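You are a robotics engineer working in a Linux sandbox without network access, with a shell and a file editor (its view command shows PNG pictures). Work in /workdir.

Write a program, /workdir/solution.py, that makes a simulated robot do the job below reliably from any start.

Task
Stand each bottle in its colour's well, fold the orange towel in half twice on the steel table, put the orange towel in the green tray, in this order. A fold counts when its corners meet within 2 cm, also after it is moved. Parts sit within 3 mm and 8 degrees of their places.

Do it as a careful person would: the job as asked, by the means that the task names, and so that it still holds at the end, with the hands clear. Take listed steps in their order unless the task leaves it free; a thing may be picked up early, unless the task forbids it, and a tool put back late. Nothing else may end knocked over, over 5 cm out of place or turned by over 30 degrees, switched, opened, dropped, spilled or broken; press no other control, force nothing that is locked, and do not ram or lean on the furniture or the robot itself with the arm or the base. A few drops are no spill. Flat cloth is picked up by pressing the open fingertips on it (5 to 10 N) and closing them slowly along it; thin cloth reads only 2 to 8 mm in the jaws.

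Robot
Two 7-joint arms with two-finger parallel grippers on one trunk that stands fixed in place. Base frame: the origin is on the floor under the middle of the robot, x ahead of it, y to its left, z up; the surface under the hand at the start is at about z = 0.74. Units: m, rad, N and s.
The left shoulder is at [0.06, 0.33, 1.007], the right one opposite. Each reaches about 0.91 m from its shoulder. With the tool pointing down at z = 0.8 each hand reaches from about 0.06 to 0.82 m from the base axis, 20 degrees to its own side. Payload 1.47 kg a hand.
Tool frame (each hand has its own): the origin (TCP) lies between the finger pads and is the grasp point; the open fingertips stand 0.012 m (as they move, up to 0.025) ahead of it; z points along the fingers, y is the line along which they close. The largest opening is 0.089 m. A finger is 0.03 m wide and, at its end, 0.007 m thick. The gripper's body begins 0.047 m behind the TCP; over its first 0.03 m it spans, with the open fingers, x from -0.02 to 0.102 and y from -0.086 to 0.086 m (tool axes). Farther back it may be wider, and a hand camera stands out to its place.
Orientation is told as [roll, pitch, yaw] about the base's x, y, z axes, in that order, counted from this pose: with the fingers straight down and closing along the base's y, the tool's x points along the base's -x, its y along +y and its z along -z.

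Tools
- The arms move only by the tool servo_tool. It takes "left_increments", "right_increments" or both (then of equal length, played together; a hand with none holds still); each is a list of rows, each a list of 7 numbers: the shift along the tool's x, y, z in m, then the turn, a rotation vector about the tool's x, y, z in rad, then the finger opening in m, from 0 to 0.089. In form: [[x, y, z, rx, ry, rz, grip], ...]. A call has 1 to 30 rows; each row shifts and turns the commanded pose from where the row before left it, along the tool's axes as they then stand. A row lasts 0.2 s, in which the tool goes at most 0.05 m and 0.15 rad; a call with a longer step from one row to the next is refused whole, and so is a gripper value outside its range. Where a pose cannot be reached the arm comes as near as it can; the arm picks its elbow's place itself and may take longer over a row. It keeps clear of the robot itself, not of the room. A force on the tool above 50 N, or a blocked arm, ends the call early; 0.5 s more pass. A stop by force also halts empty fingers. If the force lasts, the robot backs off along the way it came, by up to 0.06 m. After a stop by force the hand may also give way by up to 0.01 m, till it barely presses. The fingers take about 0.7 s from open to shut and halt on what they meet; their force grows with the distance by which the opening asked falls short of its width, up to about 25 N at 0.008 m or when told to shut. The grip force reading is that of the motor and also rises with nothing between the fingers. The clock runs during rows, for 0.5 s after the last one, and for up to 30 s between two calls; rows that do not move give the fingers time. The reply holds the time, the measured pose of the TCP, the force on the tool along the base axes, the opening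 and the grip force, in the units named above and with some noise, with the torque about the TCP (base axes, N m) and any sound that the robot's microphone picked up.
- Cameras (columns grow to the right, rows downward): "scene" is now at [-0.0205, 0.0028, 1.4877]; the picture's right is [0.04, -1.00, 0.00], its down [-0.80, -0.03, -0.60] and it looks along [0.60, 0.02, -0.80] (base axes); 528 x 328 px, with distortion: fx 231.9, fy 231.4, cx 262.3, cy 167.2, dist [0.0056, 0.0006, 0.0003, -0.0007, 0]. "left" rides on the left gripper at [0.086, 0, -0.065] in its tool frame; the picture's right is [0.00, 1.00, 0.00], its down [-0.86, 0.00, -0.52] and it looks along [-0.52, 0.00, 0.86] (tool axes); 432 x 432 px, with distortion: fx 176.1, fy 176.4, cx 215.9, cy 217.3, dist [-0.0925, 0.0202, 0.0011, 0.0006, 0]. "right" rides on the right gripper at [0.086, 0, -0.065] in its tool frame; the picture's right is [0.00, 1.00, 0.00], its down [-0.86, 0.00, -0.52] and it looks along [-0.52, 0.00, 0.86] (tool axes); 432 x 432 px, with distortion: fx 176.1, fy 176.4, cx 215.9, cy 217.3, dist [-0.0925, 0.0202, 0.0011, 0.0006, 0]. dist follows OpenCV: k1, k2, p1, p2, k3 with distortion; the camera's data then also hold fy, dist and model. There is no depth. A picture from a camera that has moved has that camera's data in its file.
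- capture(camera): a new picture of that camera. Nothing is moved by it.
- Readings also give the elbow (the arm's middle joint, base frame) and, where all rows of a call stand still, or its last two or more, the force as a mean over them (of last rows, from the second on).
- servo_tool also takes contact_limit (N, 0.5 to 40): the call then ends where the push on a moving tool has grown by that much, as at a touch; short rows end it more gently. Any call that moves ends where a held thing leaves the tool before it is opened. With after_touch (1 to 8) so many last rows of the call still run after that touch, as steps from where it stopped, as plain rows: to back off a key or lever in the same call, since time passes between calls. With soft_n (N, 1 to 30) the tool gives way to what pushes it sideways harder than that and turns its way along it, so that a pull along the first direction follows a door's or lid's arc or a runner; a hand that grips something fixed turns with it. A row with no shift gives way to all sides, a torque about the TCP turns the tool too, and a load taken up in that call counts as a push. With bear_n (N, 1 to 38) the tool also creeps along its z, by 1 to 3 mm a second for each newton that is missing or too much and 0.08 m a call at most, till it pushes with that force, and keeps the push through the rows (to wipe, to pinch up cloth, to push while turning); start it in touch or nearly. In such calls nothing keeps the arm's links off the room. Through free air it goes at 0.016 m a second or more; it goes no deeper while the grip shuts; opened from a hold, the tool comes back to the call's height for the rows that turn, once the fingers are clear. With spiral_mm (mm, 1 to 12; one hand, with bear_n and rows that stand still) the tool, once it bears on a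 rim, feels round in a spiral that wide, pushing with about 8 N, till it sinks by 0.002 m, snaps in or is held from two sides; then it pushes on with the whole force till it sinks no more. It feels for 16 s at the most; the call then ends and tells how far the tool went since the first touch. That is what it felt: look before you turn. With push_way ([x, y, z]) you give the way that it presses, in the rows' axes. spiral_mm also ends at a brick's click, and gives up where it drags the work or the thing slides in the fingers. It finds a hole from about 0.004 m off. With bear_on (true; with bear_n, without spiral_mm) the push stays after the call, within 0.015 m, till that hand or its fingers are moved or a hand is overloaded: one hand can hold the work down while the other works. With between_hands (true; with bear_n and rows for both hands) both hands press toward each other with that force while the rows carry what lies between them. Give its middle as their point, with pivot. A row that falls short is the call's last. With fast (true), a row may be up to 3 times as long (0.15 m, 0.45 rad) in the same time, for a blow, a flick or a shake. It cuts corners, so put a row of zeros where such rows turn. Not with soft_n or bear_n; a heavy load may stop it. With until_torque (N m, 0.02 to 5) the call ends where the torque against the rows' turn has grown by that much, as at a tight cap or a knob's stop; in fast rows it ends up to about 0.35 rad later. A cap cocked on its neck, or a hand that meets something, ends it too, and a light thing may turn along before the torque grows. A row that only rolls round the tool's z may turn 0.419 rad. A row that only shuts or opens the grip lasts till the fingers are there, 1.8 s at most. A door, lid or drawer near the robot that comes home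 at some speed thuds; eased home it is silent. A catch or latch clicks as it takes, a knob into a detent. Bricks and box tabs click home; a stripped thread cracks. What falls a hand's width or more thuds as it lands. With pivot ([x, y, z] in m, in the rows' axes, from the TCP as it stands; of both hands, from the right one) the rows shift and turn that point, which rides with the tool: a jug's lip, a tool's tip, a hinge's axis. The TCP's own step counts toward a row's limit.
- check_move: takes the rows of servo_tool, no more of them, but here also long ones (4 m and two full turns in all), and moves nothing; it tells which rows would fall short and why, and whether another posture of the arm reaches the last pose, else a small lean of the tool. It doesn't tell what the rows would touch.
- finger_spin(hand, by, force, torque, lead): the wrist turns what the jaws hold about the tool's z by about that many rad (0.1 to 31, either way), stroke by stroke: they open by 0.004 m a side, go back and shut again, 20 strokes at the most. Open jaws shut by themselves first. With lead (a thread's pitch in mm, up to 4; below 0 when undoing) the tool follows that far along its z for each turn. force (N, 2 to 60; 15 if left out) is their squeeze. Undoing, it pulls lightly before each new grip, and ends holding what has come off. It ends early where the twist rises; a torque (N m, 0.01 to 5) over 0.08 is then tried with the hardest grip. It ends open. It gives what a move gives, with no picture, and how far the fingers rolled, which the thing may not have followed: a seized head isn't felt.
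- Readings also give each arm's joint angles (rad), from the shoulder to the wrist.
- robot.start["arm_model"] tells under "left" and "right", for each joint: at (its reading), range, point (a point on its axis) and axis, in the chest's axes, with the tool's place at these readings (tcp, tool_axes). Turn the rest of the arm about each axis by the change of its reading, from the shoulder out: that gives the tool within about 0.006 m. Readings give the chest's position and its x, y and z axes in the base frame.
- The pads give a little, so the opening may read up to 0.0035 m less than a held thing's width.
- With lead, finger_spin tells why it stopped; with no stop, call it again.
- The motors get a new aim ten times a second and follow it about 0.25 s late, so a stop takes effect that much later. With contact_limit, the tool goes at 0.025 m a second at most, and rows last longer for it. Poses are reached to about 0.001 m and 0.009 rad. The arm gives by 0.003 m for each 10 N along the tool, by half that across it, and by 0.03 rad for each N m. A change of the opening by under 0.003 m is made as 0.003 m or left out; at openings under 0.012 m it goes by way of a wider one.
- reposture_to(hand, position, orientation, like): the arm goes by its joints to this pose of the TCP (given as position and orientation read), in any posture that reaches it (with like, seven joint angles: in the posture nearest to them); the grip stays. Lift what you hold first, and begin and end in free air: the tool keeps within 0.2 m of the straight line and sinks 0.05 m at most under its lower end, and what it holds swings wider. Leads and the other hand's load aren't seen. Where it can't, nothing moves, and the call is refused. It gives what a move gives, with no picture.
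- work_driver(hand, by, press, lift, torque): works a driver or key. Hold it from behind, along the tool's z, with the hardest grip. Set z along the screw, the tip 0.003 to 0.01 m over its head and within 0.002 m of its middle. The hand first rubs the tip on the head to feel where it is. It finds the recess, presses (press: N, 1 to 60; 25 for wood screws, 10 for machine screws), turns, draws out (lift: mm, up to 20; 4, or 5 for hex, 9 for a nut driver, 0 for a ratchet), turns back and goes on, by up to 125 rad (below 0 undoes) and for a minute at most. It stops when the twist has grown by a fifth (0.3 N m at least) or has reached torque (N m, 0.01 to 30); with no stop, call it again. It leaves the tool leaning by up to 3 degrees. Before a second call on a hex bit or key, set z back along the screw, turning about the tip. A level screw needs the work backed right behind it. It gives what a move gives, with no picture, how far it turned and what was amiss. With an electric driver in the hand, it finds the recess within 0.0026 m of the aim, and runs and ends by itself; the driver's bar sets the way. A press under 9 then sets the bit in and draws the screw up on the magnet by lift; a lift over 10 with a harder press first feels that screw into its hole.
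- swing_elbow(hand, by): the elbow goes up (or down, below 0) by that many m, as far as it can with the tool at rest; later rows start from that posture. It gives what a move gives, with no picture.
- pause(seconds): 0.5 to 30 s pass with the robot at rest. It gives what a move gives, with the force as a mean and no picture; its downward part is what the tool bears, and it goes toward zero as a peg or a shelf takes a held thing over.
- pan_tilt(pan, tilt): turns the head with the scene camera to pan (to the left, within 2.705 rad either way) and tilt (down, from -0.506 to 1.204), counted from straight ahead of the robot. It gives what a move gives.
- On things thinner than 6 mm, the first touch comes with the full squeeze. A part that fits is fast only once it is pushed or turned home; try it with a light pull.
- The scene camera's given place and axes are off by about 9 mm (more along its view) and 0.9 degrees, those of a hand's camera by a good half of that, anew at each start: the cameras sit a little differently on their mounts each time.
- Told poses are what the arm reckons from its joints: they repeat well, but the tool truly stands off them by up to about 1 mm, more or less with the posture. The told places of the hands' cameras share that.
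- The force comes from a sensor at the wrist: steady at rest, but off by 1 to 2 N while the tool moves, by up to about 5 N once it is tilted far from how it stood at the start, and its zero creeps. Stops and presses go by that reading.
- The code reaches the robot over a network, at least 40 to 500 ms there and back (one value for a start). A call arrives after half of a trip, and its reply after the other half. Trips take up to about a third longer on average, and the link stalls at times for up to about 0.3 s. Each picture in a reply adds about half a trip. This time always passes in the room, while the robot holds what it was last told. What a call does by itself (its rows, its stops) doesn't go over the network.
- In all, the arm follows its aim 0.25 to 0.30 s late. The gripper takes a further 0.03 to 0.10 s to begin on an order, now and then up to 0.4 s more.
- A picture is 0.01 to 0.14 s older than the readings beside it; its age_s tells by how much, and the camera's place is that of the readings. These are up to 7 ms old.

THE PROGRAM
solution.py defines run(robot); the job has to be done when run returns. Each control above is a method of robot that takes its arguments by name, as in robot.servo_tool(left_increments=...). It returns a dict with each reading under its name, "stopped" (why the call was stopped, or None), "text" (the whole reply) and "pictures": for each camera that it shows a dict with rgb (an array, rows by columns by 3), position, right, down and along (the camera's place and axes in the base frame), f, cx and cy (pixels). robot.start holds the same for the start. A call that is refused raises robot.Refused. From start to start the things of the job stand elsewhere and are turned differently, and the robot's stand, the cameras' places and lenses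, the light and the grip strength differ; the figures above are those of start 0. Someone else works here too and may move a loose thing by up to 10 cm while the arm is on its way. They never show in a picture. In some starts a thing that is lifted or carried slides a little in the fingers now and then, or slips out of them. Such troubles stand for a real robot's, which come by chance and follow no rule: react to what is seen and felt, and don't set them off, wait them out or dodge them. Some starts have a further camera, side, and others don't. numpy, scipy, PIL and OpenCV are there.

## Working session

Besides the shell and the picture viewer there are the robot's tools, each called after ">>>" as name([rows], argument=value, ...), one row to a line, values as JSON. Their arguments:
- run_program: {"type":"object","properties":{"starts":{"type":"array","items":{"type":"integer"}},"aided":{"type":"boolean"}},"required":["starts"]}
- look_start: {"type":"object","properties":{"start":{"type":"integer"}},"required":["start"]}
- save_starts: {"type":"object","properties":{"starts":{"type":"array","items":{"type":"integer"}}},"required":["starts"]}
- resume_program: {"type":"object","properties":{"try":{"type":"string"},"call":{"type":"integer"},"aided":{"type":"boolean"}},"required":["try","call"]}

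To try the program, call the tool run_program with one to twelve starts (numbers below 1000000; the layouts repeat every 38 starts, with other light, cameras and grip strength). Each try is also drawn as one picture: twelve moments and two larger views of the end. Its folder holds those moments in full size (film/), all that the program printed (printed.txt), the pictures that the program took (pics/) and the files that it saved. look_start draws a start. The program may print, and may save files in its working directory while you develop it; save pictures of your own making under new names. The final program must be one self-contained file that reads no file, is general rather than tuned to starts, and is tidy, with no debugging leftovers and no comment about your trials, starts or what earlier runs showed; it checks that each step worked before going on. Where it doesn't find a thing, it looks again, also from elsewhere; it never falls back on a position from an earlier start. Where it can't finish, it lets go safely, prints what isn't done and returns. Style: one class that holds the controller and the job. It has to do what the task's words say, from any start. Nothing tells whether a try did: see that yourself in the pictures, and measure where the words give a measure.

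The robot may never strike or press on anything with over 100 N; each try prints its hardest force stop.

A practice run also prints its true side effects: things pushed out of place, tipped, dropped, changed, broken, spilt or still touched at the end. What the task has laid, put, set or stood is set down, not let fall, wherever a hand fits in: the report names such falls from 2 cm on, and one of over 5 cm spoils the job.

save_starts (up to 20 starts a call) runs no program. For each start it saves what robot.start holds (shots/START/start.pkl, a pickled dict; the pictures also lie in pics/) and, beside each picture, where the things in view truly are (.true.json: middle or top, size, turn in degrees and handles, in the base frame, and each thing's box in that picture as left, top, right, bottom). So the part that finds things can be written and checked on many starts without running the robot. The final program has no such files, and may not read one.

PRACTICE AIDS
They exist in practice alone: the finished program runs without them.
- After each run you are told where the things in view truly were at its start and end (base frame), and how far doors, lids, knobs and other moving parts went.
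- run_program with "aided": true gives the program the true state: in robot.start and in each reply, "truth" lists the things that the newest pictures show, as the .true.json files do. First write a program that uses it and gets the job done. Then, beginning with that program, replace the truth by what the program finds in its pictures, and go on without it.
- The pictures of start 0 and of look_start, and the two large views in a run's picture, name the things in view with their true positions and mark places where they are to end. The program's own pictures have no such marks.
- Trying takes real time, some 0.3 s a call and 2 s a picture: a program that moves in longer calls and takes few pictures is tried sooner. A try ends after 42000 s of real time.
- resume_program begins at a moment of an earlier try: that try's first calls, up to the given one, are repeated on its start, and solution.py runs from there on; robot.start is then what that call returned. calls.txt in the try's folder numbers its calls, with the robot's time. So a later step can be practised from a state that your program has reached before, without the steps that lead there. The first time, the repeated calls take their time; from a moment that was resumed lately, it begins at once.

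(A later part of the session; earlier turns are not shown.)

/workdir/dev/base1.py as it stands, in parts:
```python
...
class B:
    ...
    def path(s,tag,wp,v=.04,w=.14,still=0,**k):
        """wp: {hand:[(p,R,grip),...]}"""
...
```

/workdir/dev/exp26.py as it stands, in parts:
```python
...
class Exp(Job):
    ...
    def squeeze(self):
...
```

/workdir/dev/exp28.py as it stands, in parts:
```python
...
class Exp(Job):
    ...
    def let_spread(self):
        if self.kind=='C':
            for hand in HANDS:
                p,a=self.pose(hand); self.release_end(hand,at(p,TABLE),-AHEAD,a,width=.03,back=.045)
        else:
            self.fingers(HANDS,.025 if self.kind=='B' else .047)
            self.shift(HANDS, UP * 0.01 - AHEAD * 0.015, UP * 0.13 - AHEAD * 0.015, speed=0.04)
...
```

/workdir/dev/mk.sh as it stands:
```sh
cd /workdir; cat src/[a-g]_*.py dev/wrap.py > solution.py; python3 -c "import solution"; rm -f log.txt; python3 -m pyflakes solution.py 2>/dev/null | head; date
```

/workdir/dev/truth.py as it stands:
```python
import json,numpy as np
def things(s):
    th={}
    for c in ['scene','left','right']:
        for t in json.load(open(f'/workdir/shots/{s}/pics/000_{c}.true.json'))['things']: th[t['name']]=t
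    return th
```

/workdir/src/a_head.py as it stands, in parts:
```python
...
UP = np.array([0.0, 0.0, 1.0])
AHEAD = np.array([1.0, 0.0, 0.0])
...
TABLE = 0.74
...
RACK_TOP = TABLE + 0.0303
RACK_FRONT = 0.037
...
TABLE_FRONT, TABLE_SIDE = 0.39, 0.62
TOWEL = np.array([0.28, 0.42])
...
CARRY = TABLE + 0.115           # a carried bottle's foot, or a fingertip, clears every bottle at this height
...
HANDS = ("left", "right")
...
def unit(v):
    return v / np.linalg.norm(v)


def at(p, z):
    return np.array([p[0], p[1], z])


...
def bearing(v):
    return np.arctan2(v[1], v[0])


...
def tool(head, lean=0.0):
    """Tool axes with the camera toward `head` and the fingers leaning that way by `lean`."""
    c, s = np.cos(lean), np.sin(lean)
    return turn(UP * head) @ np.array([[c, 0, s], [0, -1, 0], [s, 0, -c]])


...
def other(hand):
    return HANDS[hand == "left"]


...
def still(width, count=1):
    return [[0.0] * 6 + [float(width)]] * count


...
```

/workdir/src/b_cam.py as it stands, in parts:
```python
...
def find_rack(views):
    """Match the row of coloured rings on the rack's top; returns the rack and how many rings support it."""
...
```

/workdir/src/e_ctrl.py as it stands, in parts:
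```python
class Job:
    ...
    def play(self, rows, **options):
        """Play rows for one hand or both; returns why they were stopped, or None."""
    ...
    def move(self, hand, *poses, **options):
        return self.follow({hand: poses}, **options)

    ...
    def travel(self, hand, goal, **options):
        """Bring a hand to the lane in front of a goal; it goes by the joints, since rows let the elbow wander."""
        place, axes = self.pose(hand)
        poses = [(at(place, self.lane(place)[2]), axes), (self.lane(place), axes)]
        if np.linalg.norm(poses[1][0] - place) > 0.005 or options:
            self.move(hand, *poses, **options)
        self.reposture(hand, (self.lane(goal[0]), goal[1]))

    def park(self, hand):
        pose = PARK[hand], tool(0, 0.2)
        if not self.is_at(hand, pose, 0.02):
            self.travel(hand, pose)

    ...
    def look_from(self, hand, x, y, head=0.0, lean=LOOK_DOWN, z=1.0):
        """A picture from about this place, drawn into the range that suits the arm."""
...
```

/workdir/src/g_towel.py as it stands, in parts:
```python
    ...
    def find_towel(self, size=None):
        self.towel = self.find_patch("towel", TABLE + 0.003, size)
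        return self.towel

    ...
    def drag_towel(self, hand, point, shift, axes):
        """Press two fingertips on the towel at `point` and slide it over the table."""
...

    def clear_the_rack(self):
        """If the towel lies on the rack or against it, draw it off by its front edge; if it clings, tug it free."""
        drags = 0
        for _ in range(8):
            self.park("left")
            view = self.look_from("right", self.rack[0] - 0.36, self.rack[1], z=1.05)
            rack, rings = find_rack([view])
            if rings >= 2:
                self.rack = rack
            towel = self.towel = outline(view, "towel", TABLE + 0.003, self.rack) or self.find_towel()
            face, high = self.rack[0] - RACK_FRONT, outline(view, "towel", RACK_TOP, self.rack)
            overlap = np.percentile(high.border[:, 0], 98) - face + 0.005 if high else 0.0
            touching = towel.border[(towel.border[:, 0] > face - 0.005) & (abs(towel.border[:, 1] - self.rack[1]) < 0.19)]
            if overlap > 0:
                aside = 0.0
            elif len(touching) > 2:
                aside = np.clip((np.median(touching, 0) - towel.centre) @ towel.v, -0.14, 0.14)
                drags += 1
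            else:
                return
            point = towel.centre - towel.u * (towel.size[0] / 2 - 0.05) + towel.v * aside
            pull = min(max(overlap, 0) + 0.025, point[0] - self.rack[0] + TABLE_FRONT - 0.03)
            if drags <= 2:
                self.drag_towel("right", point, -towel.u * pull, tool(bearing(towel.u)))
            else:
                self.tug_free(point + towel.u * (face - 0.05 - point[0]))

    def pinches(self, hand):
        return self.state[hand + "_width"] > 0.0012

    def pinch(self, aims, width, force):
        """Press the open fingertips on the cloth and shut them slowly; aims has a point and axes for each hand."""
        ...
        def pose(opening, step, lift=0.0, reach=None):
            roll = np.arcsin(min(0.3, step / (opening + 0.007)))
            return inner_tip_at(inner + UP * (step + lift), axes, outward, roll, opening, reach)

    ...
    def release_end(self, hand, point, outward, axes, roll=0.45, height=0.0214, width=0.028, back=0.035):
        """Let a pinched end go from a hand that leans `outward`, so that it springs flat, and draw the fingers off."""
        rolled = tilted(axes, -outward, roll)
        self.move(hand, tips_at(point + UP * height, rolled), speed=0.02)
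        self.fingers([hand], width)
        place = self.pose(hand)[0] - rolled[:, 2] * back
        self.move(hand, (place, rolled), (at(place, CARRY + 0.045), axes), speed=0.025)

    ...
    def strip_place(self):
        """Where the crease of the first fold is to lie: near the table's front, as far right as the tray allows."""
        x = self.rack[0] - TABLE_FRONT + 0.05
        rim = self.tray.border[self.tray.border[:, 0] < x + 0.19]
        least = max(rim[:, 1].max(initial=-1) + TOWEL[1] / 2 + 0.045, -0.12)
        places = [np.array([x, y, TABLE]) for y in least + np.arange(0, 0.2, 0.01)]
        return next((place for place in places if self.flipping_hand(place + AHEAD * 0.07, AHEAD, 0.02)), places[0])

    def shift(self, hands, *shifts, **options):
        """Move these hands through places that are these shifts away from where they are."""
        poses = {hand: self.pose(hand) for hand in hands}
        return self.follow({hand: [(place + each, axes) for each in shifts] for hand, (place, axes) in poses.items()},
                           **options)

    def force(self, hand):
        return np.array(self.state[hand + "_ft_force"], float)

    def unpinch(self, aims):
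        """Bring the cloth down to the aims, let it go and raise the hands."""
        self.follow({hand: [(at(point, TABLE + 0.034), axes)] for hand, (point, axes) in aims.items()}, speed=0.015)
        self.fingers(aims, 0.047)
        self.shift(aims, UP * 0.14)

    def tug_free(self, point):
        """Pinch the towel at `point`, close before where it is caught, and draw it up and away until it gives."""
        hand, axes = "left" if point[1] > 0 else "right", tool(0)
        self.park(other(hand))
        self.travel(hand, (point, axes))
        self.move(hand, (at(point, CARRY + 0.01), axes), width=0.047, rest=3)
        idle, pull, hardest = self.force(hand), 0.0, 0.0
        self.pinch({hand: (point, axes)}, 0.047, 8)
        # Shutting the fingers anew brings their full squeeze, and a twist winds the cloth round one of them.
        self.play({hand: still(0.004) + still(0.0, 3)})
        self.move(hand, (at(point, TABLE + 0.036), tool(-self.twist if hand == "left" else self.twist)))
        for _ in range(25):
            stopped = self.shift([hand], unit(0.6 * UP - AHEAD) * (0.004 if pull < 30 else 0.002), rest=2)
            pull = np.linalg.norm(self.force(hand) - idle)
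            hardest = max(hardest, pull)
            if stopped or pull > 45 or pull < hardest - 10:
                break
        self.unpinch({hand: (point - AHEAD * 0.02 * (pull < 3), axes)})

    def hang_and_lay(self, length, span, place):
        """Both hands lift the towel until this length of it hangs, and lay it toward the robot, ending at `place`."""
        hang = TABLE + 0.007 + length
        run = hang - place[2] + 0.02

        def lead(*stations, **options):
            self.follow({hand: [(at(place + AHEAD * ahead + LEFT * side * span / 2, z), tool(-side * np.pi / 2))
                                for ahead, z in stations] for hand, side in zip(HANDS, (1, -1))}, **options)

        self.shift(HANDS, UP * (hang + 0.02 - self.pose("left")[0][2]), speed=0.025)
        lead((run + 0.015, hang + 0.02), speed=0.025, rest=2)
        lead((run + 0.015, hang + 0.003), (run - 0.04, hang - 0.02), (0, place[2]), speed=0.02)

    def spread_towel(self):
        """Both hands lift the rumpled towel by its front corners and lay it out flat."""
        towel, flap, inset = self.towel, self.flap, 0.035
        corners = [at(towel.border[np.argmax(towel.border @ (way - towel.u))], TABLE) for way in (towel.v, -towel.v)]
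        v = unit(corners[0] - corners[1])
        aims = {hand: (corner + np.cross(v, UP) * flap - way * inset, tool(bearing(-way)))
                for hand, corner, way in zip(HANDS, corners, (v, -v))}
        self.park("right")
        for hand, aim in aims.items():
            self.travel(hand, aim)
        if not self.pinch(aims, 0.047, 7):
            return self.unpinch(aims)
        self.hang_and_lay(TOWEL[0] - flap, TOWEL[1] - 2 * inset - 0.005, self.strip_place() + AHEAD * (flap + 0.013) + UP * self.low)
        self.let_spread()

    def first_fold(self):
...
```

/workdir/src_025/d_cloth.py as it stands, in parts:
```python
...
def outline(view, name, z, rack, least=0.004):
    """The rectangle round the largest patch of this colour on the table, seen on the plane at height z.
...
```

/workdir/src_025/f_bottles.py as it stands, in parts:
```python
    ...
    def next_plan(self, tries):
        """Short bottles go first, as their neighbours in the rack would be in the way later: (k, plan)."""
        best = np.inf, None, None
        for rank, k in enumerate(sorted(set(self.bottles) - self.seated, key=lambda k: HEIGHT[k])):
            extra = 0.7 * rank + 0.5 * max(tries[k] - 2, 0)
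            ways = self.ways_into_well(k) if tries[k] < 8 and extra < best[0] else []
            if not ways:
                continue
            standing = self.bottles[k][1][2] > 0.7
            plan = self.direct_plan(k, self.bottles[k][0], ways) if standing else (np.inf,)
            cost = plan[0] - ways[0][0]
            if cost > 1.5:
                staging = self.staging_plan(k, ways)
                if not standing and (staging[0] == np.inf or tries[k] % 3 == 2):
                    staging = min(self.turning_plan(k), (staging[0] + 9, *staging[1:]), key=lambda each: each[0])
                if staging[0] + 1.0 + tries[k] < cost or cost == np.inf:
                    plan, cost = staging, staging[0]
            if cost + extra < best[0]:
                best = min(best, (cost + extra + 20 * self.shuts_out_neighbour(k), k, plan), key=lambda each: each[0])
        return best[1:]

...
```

```bash
cd /workdir; cat dev/mock.py | head -120; grep -n uncover dev/*.py
```

```text
"""Crude stand-in robot: catches coding errors only. usage: mock.py layout [events]"""
import sys,os,pickle,colorsys,numpy as np
os.makedirs('/tmp/mock',exist_ok=True); sys.path.insert(0,'/workdir/dev')
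from truth import things
TH=things(int(sys.argv[1])); EV=dict(a.split('=') for a in sys.argv[2:]); os.chdir('/tmp/mock')
exec(compile(open('/workdir/solution.py').read(),'/workdir/solution.py','exec'))
COL=np.array([[170,25,20],[200,165,20],[40,90,200],[40,140,45],[225,225,222],[115,45,170],[220,90,135]],float)
class Mock:
    class Refused(Exception): pass
    def __init__(s):
        s.start=pickle.load(open(f'/workdir/shots/{sys.argv[1]}/start.pkl','rb')); s.t=0; s.n={}
        s.P={h:(np.array(s.start[h+'_position']),Rotation.from_euler('xyz',s.start[h+'_orientation']).as_matrix()@DOWNWARD) for h in HANDS}
        s.w={h:OPEN for h in HANDS}; s.held={}; s.cloth=set()
        tb=TH['steel table']['top']; s.rack=np.array([tb[0],tb[1],RACK_TOP,0]); s.wells=wells_of(s.rack)
        s.B={k:(at(TH[n+' care bottle']['centre'],TABLE),UP) for k,n in enumerate(NAMES)}
        C=np.array(TH['orange towel']['own_corners']); s.towel=[at(C.mean(0),TABLE),unit(at(C[1]+C[2]-C[0]-C[3],0)),TOWEL.copy()]
        s.towel[0][0]=min(s.towel[0][0],tb[0]-.2)
        s.tray=[at(TH['tray']['top'],TABLE),level(wrap(np.radians(TH['tray']['yaw']+90),np.pi)),TRAY]
        s.pic=s.start['pictures']['left']; p=s.pic
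        K=np.array([[p['f'],0,p['cx']],[0,p['fy'],p['cy']],[0,0,1]]); px=grid(np.arange(432.),np.arange(432.))[...,::-1].reshape(-1,1,2).copy()
        s.rays=np.c_[cv2.undistortPointsIter(px,K,np.array(p['dist']),None,None,(1,12,0)).reshape(-1,2),np.ones(432*432)]
    def event(s,name):
        s.n[name]=s.n.get(name,0)+1; return str(s.n[name]) in EV.get(name,'').split(',')
    def truth(s):
        c,u,z=s.towel; v=np.cross(UP,u)
        return [dict(name=NAMES[k]+' care bottle',centre=(f+a*HEIGHT[k]/2).tolist(),tilt=np.degrees(np.arccos(np.clip(a[2],-1,1)))) for k,(f,a) in s.B.items()]+[dict(name='orange towel',own_corners=[(c+u*z[0]/2+v*z[1]/2).tolist()]*4)]
    def reply(s,stop=None):
        d={'clock':s.t,'stopped':stop,'text':'','truth':s.truth(),'pictures':{}}
        for h,(p,R) in s.P.items():
            d.update({h+'_position':p.round(4).tolist(),h+'_orientation':Rotation.from_matrix(R@DOWNWARD).as_euler('xyz').tolist(),h+'_width':s.w[h],h+'_ft_force':[0,0,0],h+'_moment':[0,0,0],h+'_gripper_force':25*(h in s.held),h+'_joint angles':[0]*7})
        return d
    def floor(s,k,f):
        if np.hypot(*(f-s.wells[k])[:2])<.002: return RACK_TOP-WELL_DEPTH
        return RACK_TOP if abs(f[0]-s.rack[0])<.04 and abs(f[1]-s.rack[1])<.2 else TABLE
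    def put(s,h,p,R):
        stop=None
        if h in s.held:
            k,o,a=s.held[h]; f=p+R@o; gap=s.floor(k,f)-f[2]
            if gap>5e-4: p=p+UP*gap; stop='force'
            s.B[k]=p+R@o,R@a
        elif p[2]+R[2,2]*tip_reach(s.w[h])<TABLE-.002: p=at(p,TABLE-R[2,2]*tip_reach(s.w[h])); stop='force'
        s.P[h]=p,R; return stop
    def servo_tool(s,**k):
        rows={h:k[h+'_increments'] for h in HANDS if h+'_increments' in k}; stop=None
        assert len({len(r) for r in rows.values()})==1
        for h,rs in rows.items():
            assert 1<=len(rs)<=30
            for r in rs:
                assert np.isfinite(r).all() and np.linalg.norm(r[:3])<=.05 and np.linalg.norm(r[3:6])<=.15 and 0<=r[6]<=.089,r
                p,R=s.P[h]; s.t+=.2; stop=s.put(h,p+R@r[:3],R@turn(r[3:6])); p,R=s.P[h]
                if h in s.held:
                    b=s.held[h][0]
                    if r[6]>2*RADIUS[b]:
                        del s.held[h]; f,a=s.B[b]; assert f[2]-s.floor(b,f)<.004,'DROPPED'; s.B[b]=at(f,s.floor(b,f)),UP
                else:
                    for b,(f,a) in s.B.items():
                        o,ax=(f-p)@R,a@R
                        if r[6]<2*RADIUS[b]<=s.w[h]+1e-6 and np.linalg.norm(np.cross(o,ax))<.023 and 0<-o@ax<HEIGHT[b]+.005: s.held[h]=b,o*[1,0,1],ax
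                if r[6]<.002 and h not in s.held and p[2]<.78 and s.w[h]>.01 and not s.event('miss'): s.cloth.add(h)
                if r[6]>.01: s.cloth.discard(h)
                s.w[h]=2*RADIUS[s.held[h][0]] if h in s.held else .007 if h in s.cloth else r[6]
                if stop and 'bear_n' not in k: break
                stop=None
            if 'spiral_mm' in k and h in s.held:
                b=s.held[h][0]; d=s.wells[b]-s.B[b][0]
                if np.hypot(*d[:2])<.005: s.put(h,s.P[h][0]+d-UP*.03,s.P[h][1])
            if h not in s.held and s.P[h][0][2]<.9:
                for b,(f,a) in s.B.items():
                    if np.hypot(*(f-s.P[h][0])[:2])<.02 and f[2]<TABLE+.001 and s.event('move'): s.B[b]=f+[-.03,.03,0],a
        return s.reply(stop)
    def reposture_to(s,hand,position,orientation,like=None):
        s.t+=3; R=Rotation.from_euler('xyz',orientation).as_matrix()@DOWNWARD
        if like is None: print('REFUSED',hand,position); raise s.Refused()
        if hand in s.held:
            k,o,a=s.held[hand]
            if s.event('slide'): T=turn([0,.15,0]); s.held[hand]=k,T@(o-a*.008),T@a
            if s.event('drop'):
                del s.held[hand]; s.w[hand]=0; s.B[k]=at(s.B[k][0]+[-.02,0.02,0],TABLE+RADIUS[k]),level(float(EV.get('yaw',1))); return s.reply('held thing left')
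        s.put(hand,np.array(position),R); return s.reply()
    def pause(s,seconds): return s.reply()
    def capture(s,camera):
        p,R=s.P[camera]; o=p+R@CAMERA; A=R@np.array([[0,1,0],[-.8572,0,-.515],[-.515,0,.8572]]).T; d=s.rays@A.T
        im=np.full((len(d),3),120.); dz=np.minimum(d[:,2],-1e-3); depth=(TABLE-o[2])/dz
        def plane(z): t=(z-o[2])/dz; return t,o+d*t[:,None]
        for (c,u,size),z,col in((s.tray,TRAY_RIM,[105,135,85]),(s.towel,TABLE+.003,[230,105,40])):
            if s.cloth and col[0]>200 and size[0]<.2 and (size[1]<.3 or abs(p[1]-c[1]+.1)<.08): continue
            t,X=plane(z); im[(abs((X-c)@np.array([u,np.cross(UP,u)]).T)<size/2).all(1)]=col
        t,X=plane(RACK_TOP); m=(abs(X-s.rack[:3])[:,:2]<[.033,.195]).all(1); im[m]=60; depth[m]=t[m]
        for k,w in enumerate(s.wells):
            r=np.linalg.norm(X-w,axis=1); im[r<RADIUS[k]+RING]=COL[k]; im[r<RADIUS[k]+.0005]=25
        for k,(f,a) in s.B.items():
            c=f+a*HEIGHT[k]/2-o; I=np.where(np.linalg.norm(np.cross(d,c),axis=1)<.055*np.linalg.norm(d,axis=1))[0]; D=d[I]; q=o-f
            Dp,qp=D-np.outer(D@a,a),q-(q@a)*a
            for r,lo,hi in((RADIUS[k],0,HEIGHT[k]-.015),(CAP[k],HEIGHT[k]-.015,HEIGHT[k])):
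                AA=(Dp*Dp).sum(1); BB=Dp@qp; disc=BB*BB-AA*(qp@qp-r*r); t=(-BB-np.sqrt(abs(disc)))/AA; h=q@a+t*(D@a)
                hits=[(t,(disc>0)&(h>lo)&(h<hi),h)]
                for e in(lo,hi): t=(e-q@a)/(D@a+1e-12); hits.append((t,np.linalg.norm(qp+Dp*t[:,None],axis=1)<r,0*t+e))
                for t,m,h in hits:
                    m=m&(t>0)&(t<depth[I]); depth[I[m]]=t[m]
                    im[I[m]]=35 if lo else np.where(((h[m]>.027)&(h[m]<HEIGHT[k]-.026))[:,None],215,COL[k])
        rgb=np.clip(cv2.GaussianBlur(im.reshape(432,432,3),(0,0),.7)+np.random.randn(432,432,3)*2,0,255).astype(np.uint8)
        return {'pictures':{camera:{**s.pic,'rgb':rgb,'position':o,'right':A[:,0],'down':A[:,1],'along':A[:,2]}},'truth':s.truth()}
M=Mock()
def hook(name,after):
    old=getattr(Job,name)
    def new(self,*a,**k):
        n=M.n.get('miss',0); r=old(self,*a,**k)
        if not set(map(str,range(n+1,M.n.get('miss',0)+1)))&set(EV.get('miss','').split(',')): after(self,*a)
        return r
    setattr(Job,name,new)
hook('first_fold',lambda j: setattr(M,'towel',[j.strip_place()+AHEAD*.07,AHEAD,TOWEL/[2,1]]))
hook('second_fold',lambda j: setattr(M,'towel',[M.towel[0]+LEFT*.1,AHEAD,TOWEL/2]))
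hook('lay_packet',lambda j: setattr(M,'towel',[j.tray.centre,j.tray.v,TOWEL/2]))
hook('drag_towel',lambda j,h,p,d,ax: setattr(M,'towel',[M.towel[0]+d,*M.towel[1:]]))
run(M)
sys.stdout.write('seated %s t=%.0f\n'%([int(np.linalg.norm(M.B[k][0]-M.wells[k]+UP*WELL_DEPTH)<.003) for k in range(7)],M.t))
dev/moved.py:14:            if o is not None and abs(o-v).max()>.008 and not(t[1]==cur and grabbed) and 'uncover' not in prev and 'find_patch' not in prev: print(d.split('start')[-1],cur,t[1],o.tolist() if o.ndim==1 else '',v.tolist() if o.ndim==1 else (v-o).mean(0).round(3),prev[:50].strip())
dev/t17.py:8:    I=[i for i,s in enumerate(S) if 'find_towel' in s[4]['where'] and 'fold_the_towel' in s[4]['where']][:1]+[i for i,s in enumerate(S) if 'uncover_wells' in s[4]['where']][-1:]
dev/t21.py:9:    if 'first_fold' in L: done.setdefault(s%38,[]).append(('X' if re.search('first_fold.*held thing',L) else 'ok')+('d' if 'drag_towel<uncover' in L else ''))
dev/t24.py:7:        if not('empty_wells' in w or i in(6,10) and 'calibrate_cameras' in w or 'uncover_wells' in w): continue
dev/t27.py:9:        if not any(x in w for x in('uncover_wells','find_patch','settle_over','second_fold','lifts_whole','towel_in_tray','gap')): continue
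```

```bash
cd /workdir; cp -r src src_028; cat dev/ed.py; python3 - <<'E'
import sys; sys.path.insert(0,'dev')
from ed import sub, between
f='/workdir/src/g_towel.py'
s=open(f).read()
a=s.index('    def clear_the_rack(self):'); b=s.index('    def pinches(self, hand):')
s=s[:a]+'''    def clear_the_rack(self):
        """If the towel lies on the rack or against it, draw it off by its front edge; if it clings, tug it free."""
        drags = 0
        for _ in range(6):
            self.park("left")
            view = self.look_from("right", self.rack[0] - 0.36, self.rack[1], z=1.05)
            rack, rings = find_rack([view])
            if rings >= 2:
                self.rack = rack
            towel = self.towel = outline(view, "towel", TABLE + 0.003, self.rack) or self.find_towel()
            face, high = self.rack[0] - RACK_FRONT, outline(view, "towel", RACK_TOP, self.rack)
            overlap = np.percentile(high.border[:, 0], 98) - face + 0.005 if high else 0.0
            touching = towel.border[(towel.border[:, 0] > face - 0.005) & (abs(towel.border[:, 1] - self.rack[1]) < 0.19)]
            if overlap > 0:
                aside = 0.0
            elif len(touching) > 2:
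                aside = np.clip((np.median(touching, 0) - towel.centre) @ towel.v, -0.14, 0.14)
                drags += 1
            else:
                return
            point = towel.centre - towel.u * (towel.size[0] / 2 - 0.05) + towel.v * aside
            if drags > 2:
                break
            pull = min(max(overlap, 0) + 0.025, point[0] - self.rack[0] + TABLE_FRONT - 0.03)
            self.drag_towel("right", point, -towel.u * pull, tool(bearing(towel.u)))
        for _ in range(4):
            if self.tug_free(point + towel.u * (face - 0.05 - point[0])):
                break
        self.find_towel()

'''+s[b:]
a=s.index('    def tug_free(self, point):'); b=s.index('    def hang_and_lay(')
s=s[:a]+'''    def tug_free(self, point):
        """Pinch the towel at `point`, close before where it is caught, and draw it up and away; returns whether it gave."""
        hand, axes = "left" if point[1] > 0 else "right", tool(0)
        self.park(other(hand))
        self.travel(hand, (point, axes))
        self.move(hand, (at(point, CARRY + 0.01), axes), width=0.047, rest=3)
        idle, pull, hardest = self.force(hand), 0.0, 0.0
        self.pinch({hand: (point, axes)}, 0.047, 8)
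        # Shutting the fingers anew brings their full squeeze.
        self.play({hand: still(0.004) + still(0.0, 3)})
        for _ in range(25):
            stopped = self.shift([hand], unit(0.6 * UP - AHEAD) * (0.004 if pull < 30 else 0.002), rest=2)
            pull = np.linalg.norm(self.force(hand) - idle)
            hardest = max(hardest, pull)
            if stopped or pull > 45 or pull < min(3, hardest - 10):
                break
        gave = pull < 3 and self.pinches(hand)
        self.unpinch({hand: (point - AHEAD * 0.02 * gave, axes)})
        return gave

'''+s[b:]
s=s.replace("towel, flap, inset = self.towel, self.flap, 0.035","towel, inset = self.towel, 0.035")
s=s.replace("np.cross(v, UP) * flap - way * inset","(np.cross(v, UP) - way) * inset")
s=s.replace('''        self.hang_and_lay(TOWEL[0] - flap, TOWEL[1] - 2 * inset - 0.005, self.strip_place() + AHEAD * (flap + 0.013) + UP * self.low)
        self.let_spread()
''','''        self.hang_and_lay(TOWEL[0] - inset, TOWEL[1] - 2 * inset - 0.005,
                          self.strip_place() + AHEAD * (inset + 0.013) + UP * 0.046)
        for hand in HANDS:
            place, axes = self.pose(hand)
            self.release_end(hand, at(place, TABLE), -AHEAD, axes, width=0.03, back=0.045)
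''')
open(f,'w').write(s)
E
sed -n '/def clear_the_rack/,/def pinches/p' src/g_towel.py | tail -20; sed -n '/def spread_towel/,/def first_fold/p' src/g_towel.py; sh dev/mk.sh
```

```text
def sub(fn, *pairs):
    fn='/workdir/'+fn; s=open(fn).read()
    for a,b in zip(pairs[::2],pairs[1::2]):
        assert s.count(a)==1,(fn,a,s.count(a))
        s=s.replace(a,b)
    open(fn,'w').write(s)
def between(fn,a,b,new):
    fn='/workdir/'+fn; s=open(fn).read(); assert s.count(a)==1,a; i=s.index(a); j=s.index(b,i) if b else len(s); open(fn,'w').write(s[:i]+new+s[j:])
            overlap = np.percentile(high.border[:, 0], 98) - face + 0.005 if high else 0.0
            touching = towel.border[(towel.border[:, 0] > face - 0.005) & (abs(towel.border[:, 1] - self.rack[1]) < 0.19)]
            if overlap > 0:
                aside = 0.0
            elif len(touching) > 2:
                aside = np.clip((np.median(touching, 0) - towel.centre) @ towel.v, -0.14, 0.14)
                drags += 1
            else:
                return
            point = towel.centre - towel.u * (towel.size[0] / 2 - 0.05) + towel.v * aside
            if drags > 2:
                break
            pull = min(max(overlap, 0) + 0.025, point[0] - self.rack[0] + TABLE_FRONT - 0.03)
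            self.drag_towel("right", point, -towel.u * pull, tool(bearing(towel.u)))
        for _ in range(4):
            if self.tug_free(point + towel.u * (face - 0.05 - point[0])):
                break
        self.find_towel()

    def pinches(self, hand):
    def spread_towel(self):
        """Both hands lift the rumpled towel by its front corners and lay it out flat."""
        towel, inset = self.towel, 0.035
        corners = [at(towel.border[np.argmax(towel.border @ (way - towel.u))], TABLE) for way in (towel.v, -towel.v)]
        v = unit(corners[0] - corners[1])
        aims = {hand: (corner + (np.cross(v, UP) - way) * inset, tool(bearing(-way)))
                for hand, corner, way in zip(HANDS, corners, (v, -v))}
        self.park("right")
        for hand, aim in aims.items():
            self.travel(hand, aim)
        if not self.pinch(aims, 0.047, 7):
            return self.unpinch(aims)
        self.hang_and_lay(TOWEL[0] - inset, TOWEL[1] - 2 * inset - 0.005,
                          self.strip_place() + AHEAD * (inset + 0.013) + UP * 0.046)
        for hand in HANDS:
            place, axes = self.pose(hand)
            self.release_end(hand, at(place, TABLE), -AHEAD, axes, width=0.03, back=0.045)

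    def first_fold(self):
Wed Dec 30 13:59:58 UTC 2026
```

```bash
cd /workdir/dev; nproc; (for a in "3" "24" "22 drop=1,4 yaw=0" "10 drop=2,3 yaw=3.1 move=3" "14 drop=1 yaw=1.5 miss=1,5"; do echo "== $a"; timeout 250 python3 mock.py $a 2>&1 | tail -3; grep -E "EXC|Stopped|REFUSED" /tmp/mock/log.txt | cut -c1-300| head -3; grep -c drag_towel /tmp/mock/log.txt; grep move_bottle /tmp/mock/log.txt | grep '##' | cut -c1-140 | grep -v "None, True"; done) 2>&1
```

```text
2
== 3
seated [1, 1, 1, 1, 1, 1, 1] t=350
## REFUSED left [0.4318725571013573, -0.26229472912151536, 0.955]
0
== 24
seated [1, 1, 1, 1, 1, 1, 1] t=372
0
## move_bottle ('pink', 'left', (array([ 0.44, -0.24,  0.74]), array([0., 0., 1.])), True)
== 22 drop=1,4 yaw=0
seated [1, 1, 1, 1, 1, 1, 1] t=526
0
## move_bottle ('pink', 'left', None, np.False_)
## move_bottle ('yellow', 'left', None, np.False_)
## move_bottle ('pink', 'right', (array([ 0.45, -0.33,  0.74]), array([0., 0., 1.])), True)
## move_bottle ('yellow', 'left', (array([0.47  , 0.2905, 0.7535]), array([0., 1., 0.])), True)
## move_bottle ('yellow', 'left', (array([0.47  , 0.2905, 0.7535]), array([0., 1., 0.])), False)
== 10 drop=2,3 yaw=3.1 move=3
seated [1, 1, 1, 1, 1, 1, 1] t=568
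5
## move_bottle ('pink', 'left', None, False)
## move_bottle ('white', 'left', (array([ 0.43, -0.25,  0.74]), array([0., 0., 1.])), np.False_)
## move_bottle ('pink', 'left', None, np.False_)
## move_bottle ('white', 'left', (array([ 0.43, -0.25,  0.74]), array([0., 0., 1.])), True)
## move_bottle ('pink', 'left', (array([0.45 , 0.298, 0.755]), array([0., 1., 0.])), True)
## move_bottle ('pink', 'left', (array([ 0.43, -0.25,  0.74]), array([0., 0., 1.])), False)
== 14 drop=1 yaw=1.5 miss=1,5
seated [1, 1, 1, 1, 1, 1, 1] t=463
0
## move_bottle ('pink', 'right', None, np.False_)
## move_bottle ('pink', 'right', (array([ 0.45, -0.33,  0.74]), array([0., 0., 1.])), True)
```

```bash
cd /workdir/dev; sed -i 's/tries\[k\] % 3 == 2/tries[k] % 4 == 3/' ../src/f_bottles.py; sh mk.sh; python3 mock.py 3; grep -B4 -A4 REFUSED /tmp/mock/log.txt | cut -c1-170; cat plan.py
```

```text
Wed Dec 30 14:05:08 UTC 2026
seated [1, 1, 1, 1, 1, 1, 1] t=352
189 pic34 right look_from<find_patch
   T towel [[0.49,0.139,0.74],[0.49,0.139,0.74],[0.49,0.139,0.74],[0.49,0.139,0.74]] dmax 0
## outline ('towel', (array([ 0.4219, -0.0689,  0.74  ]), np.float64(0.0), array([0.1418, 0.422 ]), np.float64(0.981), np.True_))
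190 290 travel<park r rep p[0.32, -0.58, 1.03] F[0, 0, 0] M[0, 0, 0] w0.0890 g0 q[0, 0, 0, 0, 0, 0, 0]  
## REFUSED left [0.43186024494942493, -0.26237739271920324, 0.955]
192 297 travel<settle_over l  p[0.4319, -0.2624, 0.955] F[0, 0, 0] M[0, 0, 0] w0.0250 g0 q[0, 0, 0, 0, 0, 0, 0]  
193 298 settle_over<second_fold l  p[0.4318, -0.2624, 0.865] F[0, 0, 0] M[0, 0, 0] w0.0500 g0 q[0, 0, 0, 0, 0, 0, 0]  
194 pic35 left settle_over<second_fold
## towel_end [ 0.4291 -0.2806  0.74  ]
from lib import *
from truth import things
def setup(s):
    d=pickle.load(open(f'/workdir/shots/{s}/start.pkl','rb')); th=things(s); j=Job(SimpleNamespace(start=d))
    tb=th['steel table']['top']; j.rack=np.array([tb[0],tb[1],RACK_TOP,0]); C=np.array(th['orange towel']['own_corners']); u=unit(at(C[1]+C[2]-C[0]-C[3],0))
    j.towel=SimpleNamespace(centre=at(C.mean(0),TABLE),u=u,v=np.cross(UP,u),size=TOWEL+.005)
    a=wrap(np.radians(th['tray']['yaw']+90),np.pi); u=level(a); v=np.cross(UP,u); c=at(th['tray']['top'],TABLE)
    K=[c+i*.14*u+k*.11*v for i,k in((-1,-1),(1,-1),(1,1),(-1,1),(-1,-1))]
    j.tray=SimpleNamespace(centre=c,u=u,v=v,size=TRAY,border=np.vstack([np.linspace(a,b,50) for a,b in zip(K,K[1:])]))
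    for k,n in enumerate(NAMES):
        if n+' care bottle' in th: j.bottles[k]=at(th[n+' care bottle']['centre'],TABLE),UP
    return j
if __name__=='__main__':
  for s in map(int,sys.argv[1:]):
    j=setup(s); t=time.time(); tries=[0]*7; out=[]
    while not os.environ.get('NB'):
        k,plan=j.next_plan(tries)
        if k is None: break
        tries[k]+=1; c,h,g,spot=plan; lean=np.arcsin(g[1][2,0])
        out.append('%s%s%d:%.1f%s'%(NAMES[k][:2],h[0].upper(),round(lean*100),c,'' if spot is None else '>S'))
        if spot is None: j.seated.add(k); j.bottles[k]=j.well_floor(k),UP
        else: j.bottles[k]=spot
    p=j.strip_place(); inner=p+AHEAD*.08+LEFT*(.215-.052); ok=j.reaches('right',inner_tip_at(inner+UP*.006,tool(0),LEFT,.3,.012),spare=.005)
    f2=[j.flipping_hand(p+AHEAD*.07,AHEAD,.012) or '-']
    ax=tool(bearing(j.tray.v))
    Q=[(j.over_tray(-.1,HANG+.08)[0],ax),j.over_tray(0,HANG+.08),j.over_tray(.115,HANG+.05),j.over_tray(.115,HANG),j.over_tray(.065,HANG-.02),j.over_tray(-.053,.02)]
    tr=''.join(str(int(j.reaches('right',q,spare=0))) for q in Q)+' '+str([round(np.linalg.norm(q[0]-q[1][:,2]*.25-SHOULDER['right']),2) for q in Q])+str(j.tray.centre[:2].round(2))+'%.0f'%np.degrees(bearing(j.tray.u))
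    print(s,len(j.seated),len(j.bottles),' '.join(out),'%.0fs'%(time.time()-t),'y%.2f'%p[1],''.join(f2),'' if ok else 'RELAY',tr,flush=True)
```

```bash
cd /workdir; grep -h "travel<settle_over l rep" runs/02[0-3]_*/log.txt | grep -E "p\[0\.[0-9]+, -0\.2[3-9]" | sed -e 's/ F\[[^]]*\]//; s/ M\[[^]]*\]//' | cut -c1-150 | head -20
```

```text
265 471 travel<settle_over l rep p[0.4156, -0.2684, 0.9548] w0.0249 g0 q[1.0, 1.1, 0.0, 0.4, -0.0, 1.6, 1.0]  
272 514 travel<settle_over l rep p[0.4137, -0.2647, 0.9563] w0.0248 g0 q[1.0, 1.0, 0.0, 0.6, -0.0, 1.6, 1.0]  
57 116 travel<settle_over l rep p[0.4112, -0.262, 0.9554] w0.0248 g0 q[1.0, 0.9, -0.0, 0.7, 0.0, 1.5, 1.0]  
212 483 travel<settle_over l rep p[0.4675, -0.2313, 0.9549] w0.0249 g0 q[0.9, 1.0, -0.0, 0.5, 0.0, 1.6, 0.9]  
```

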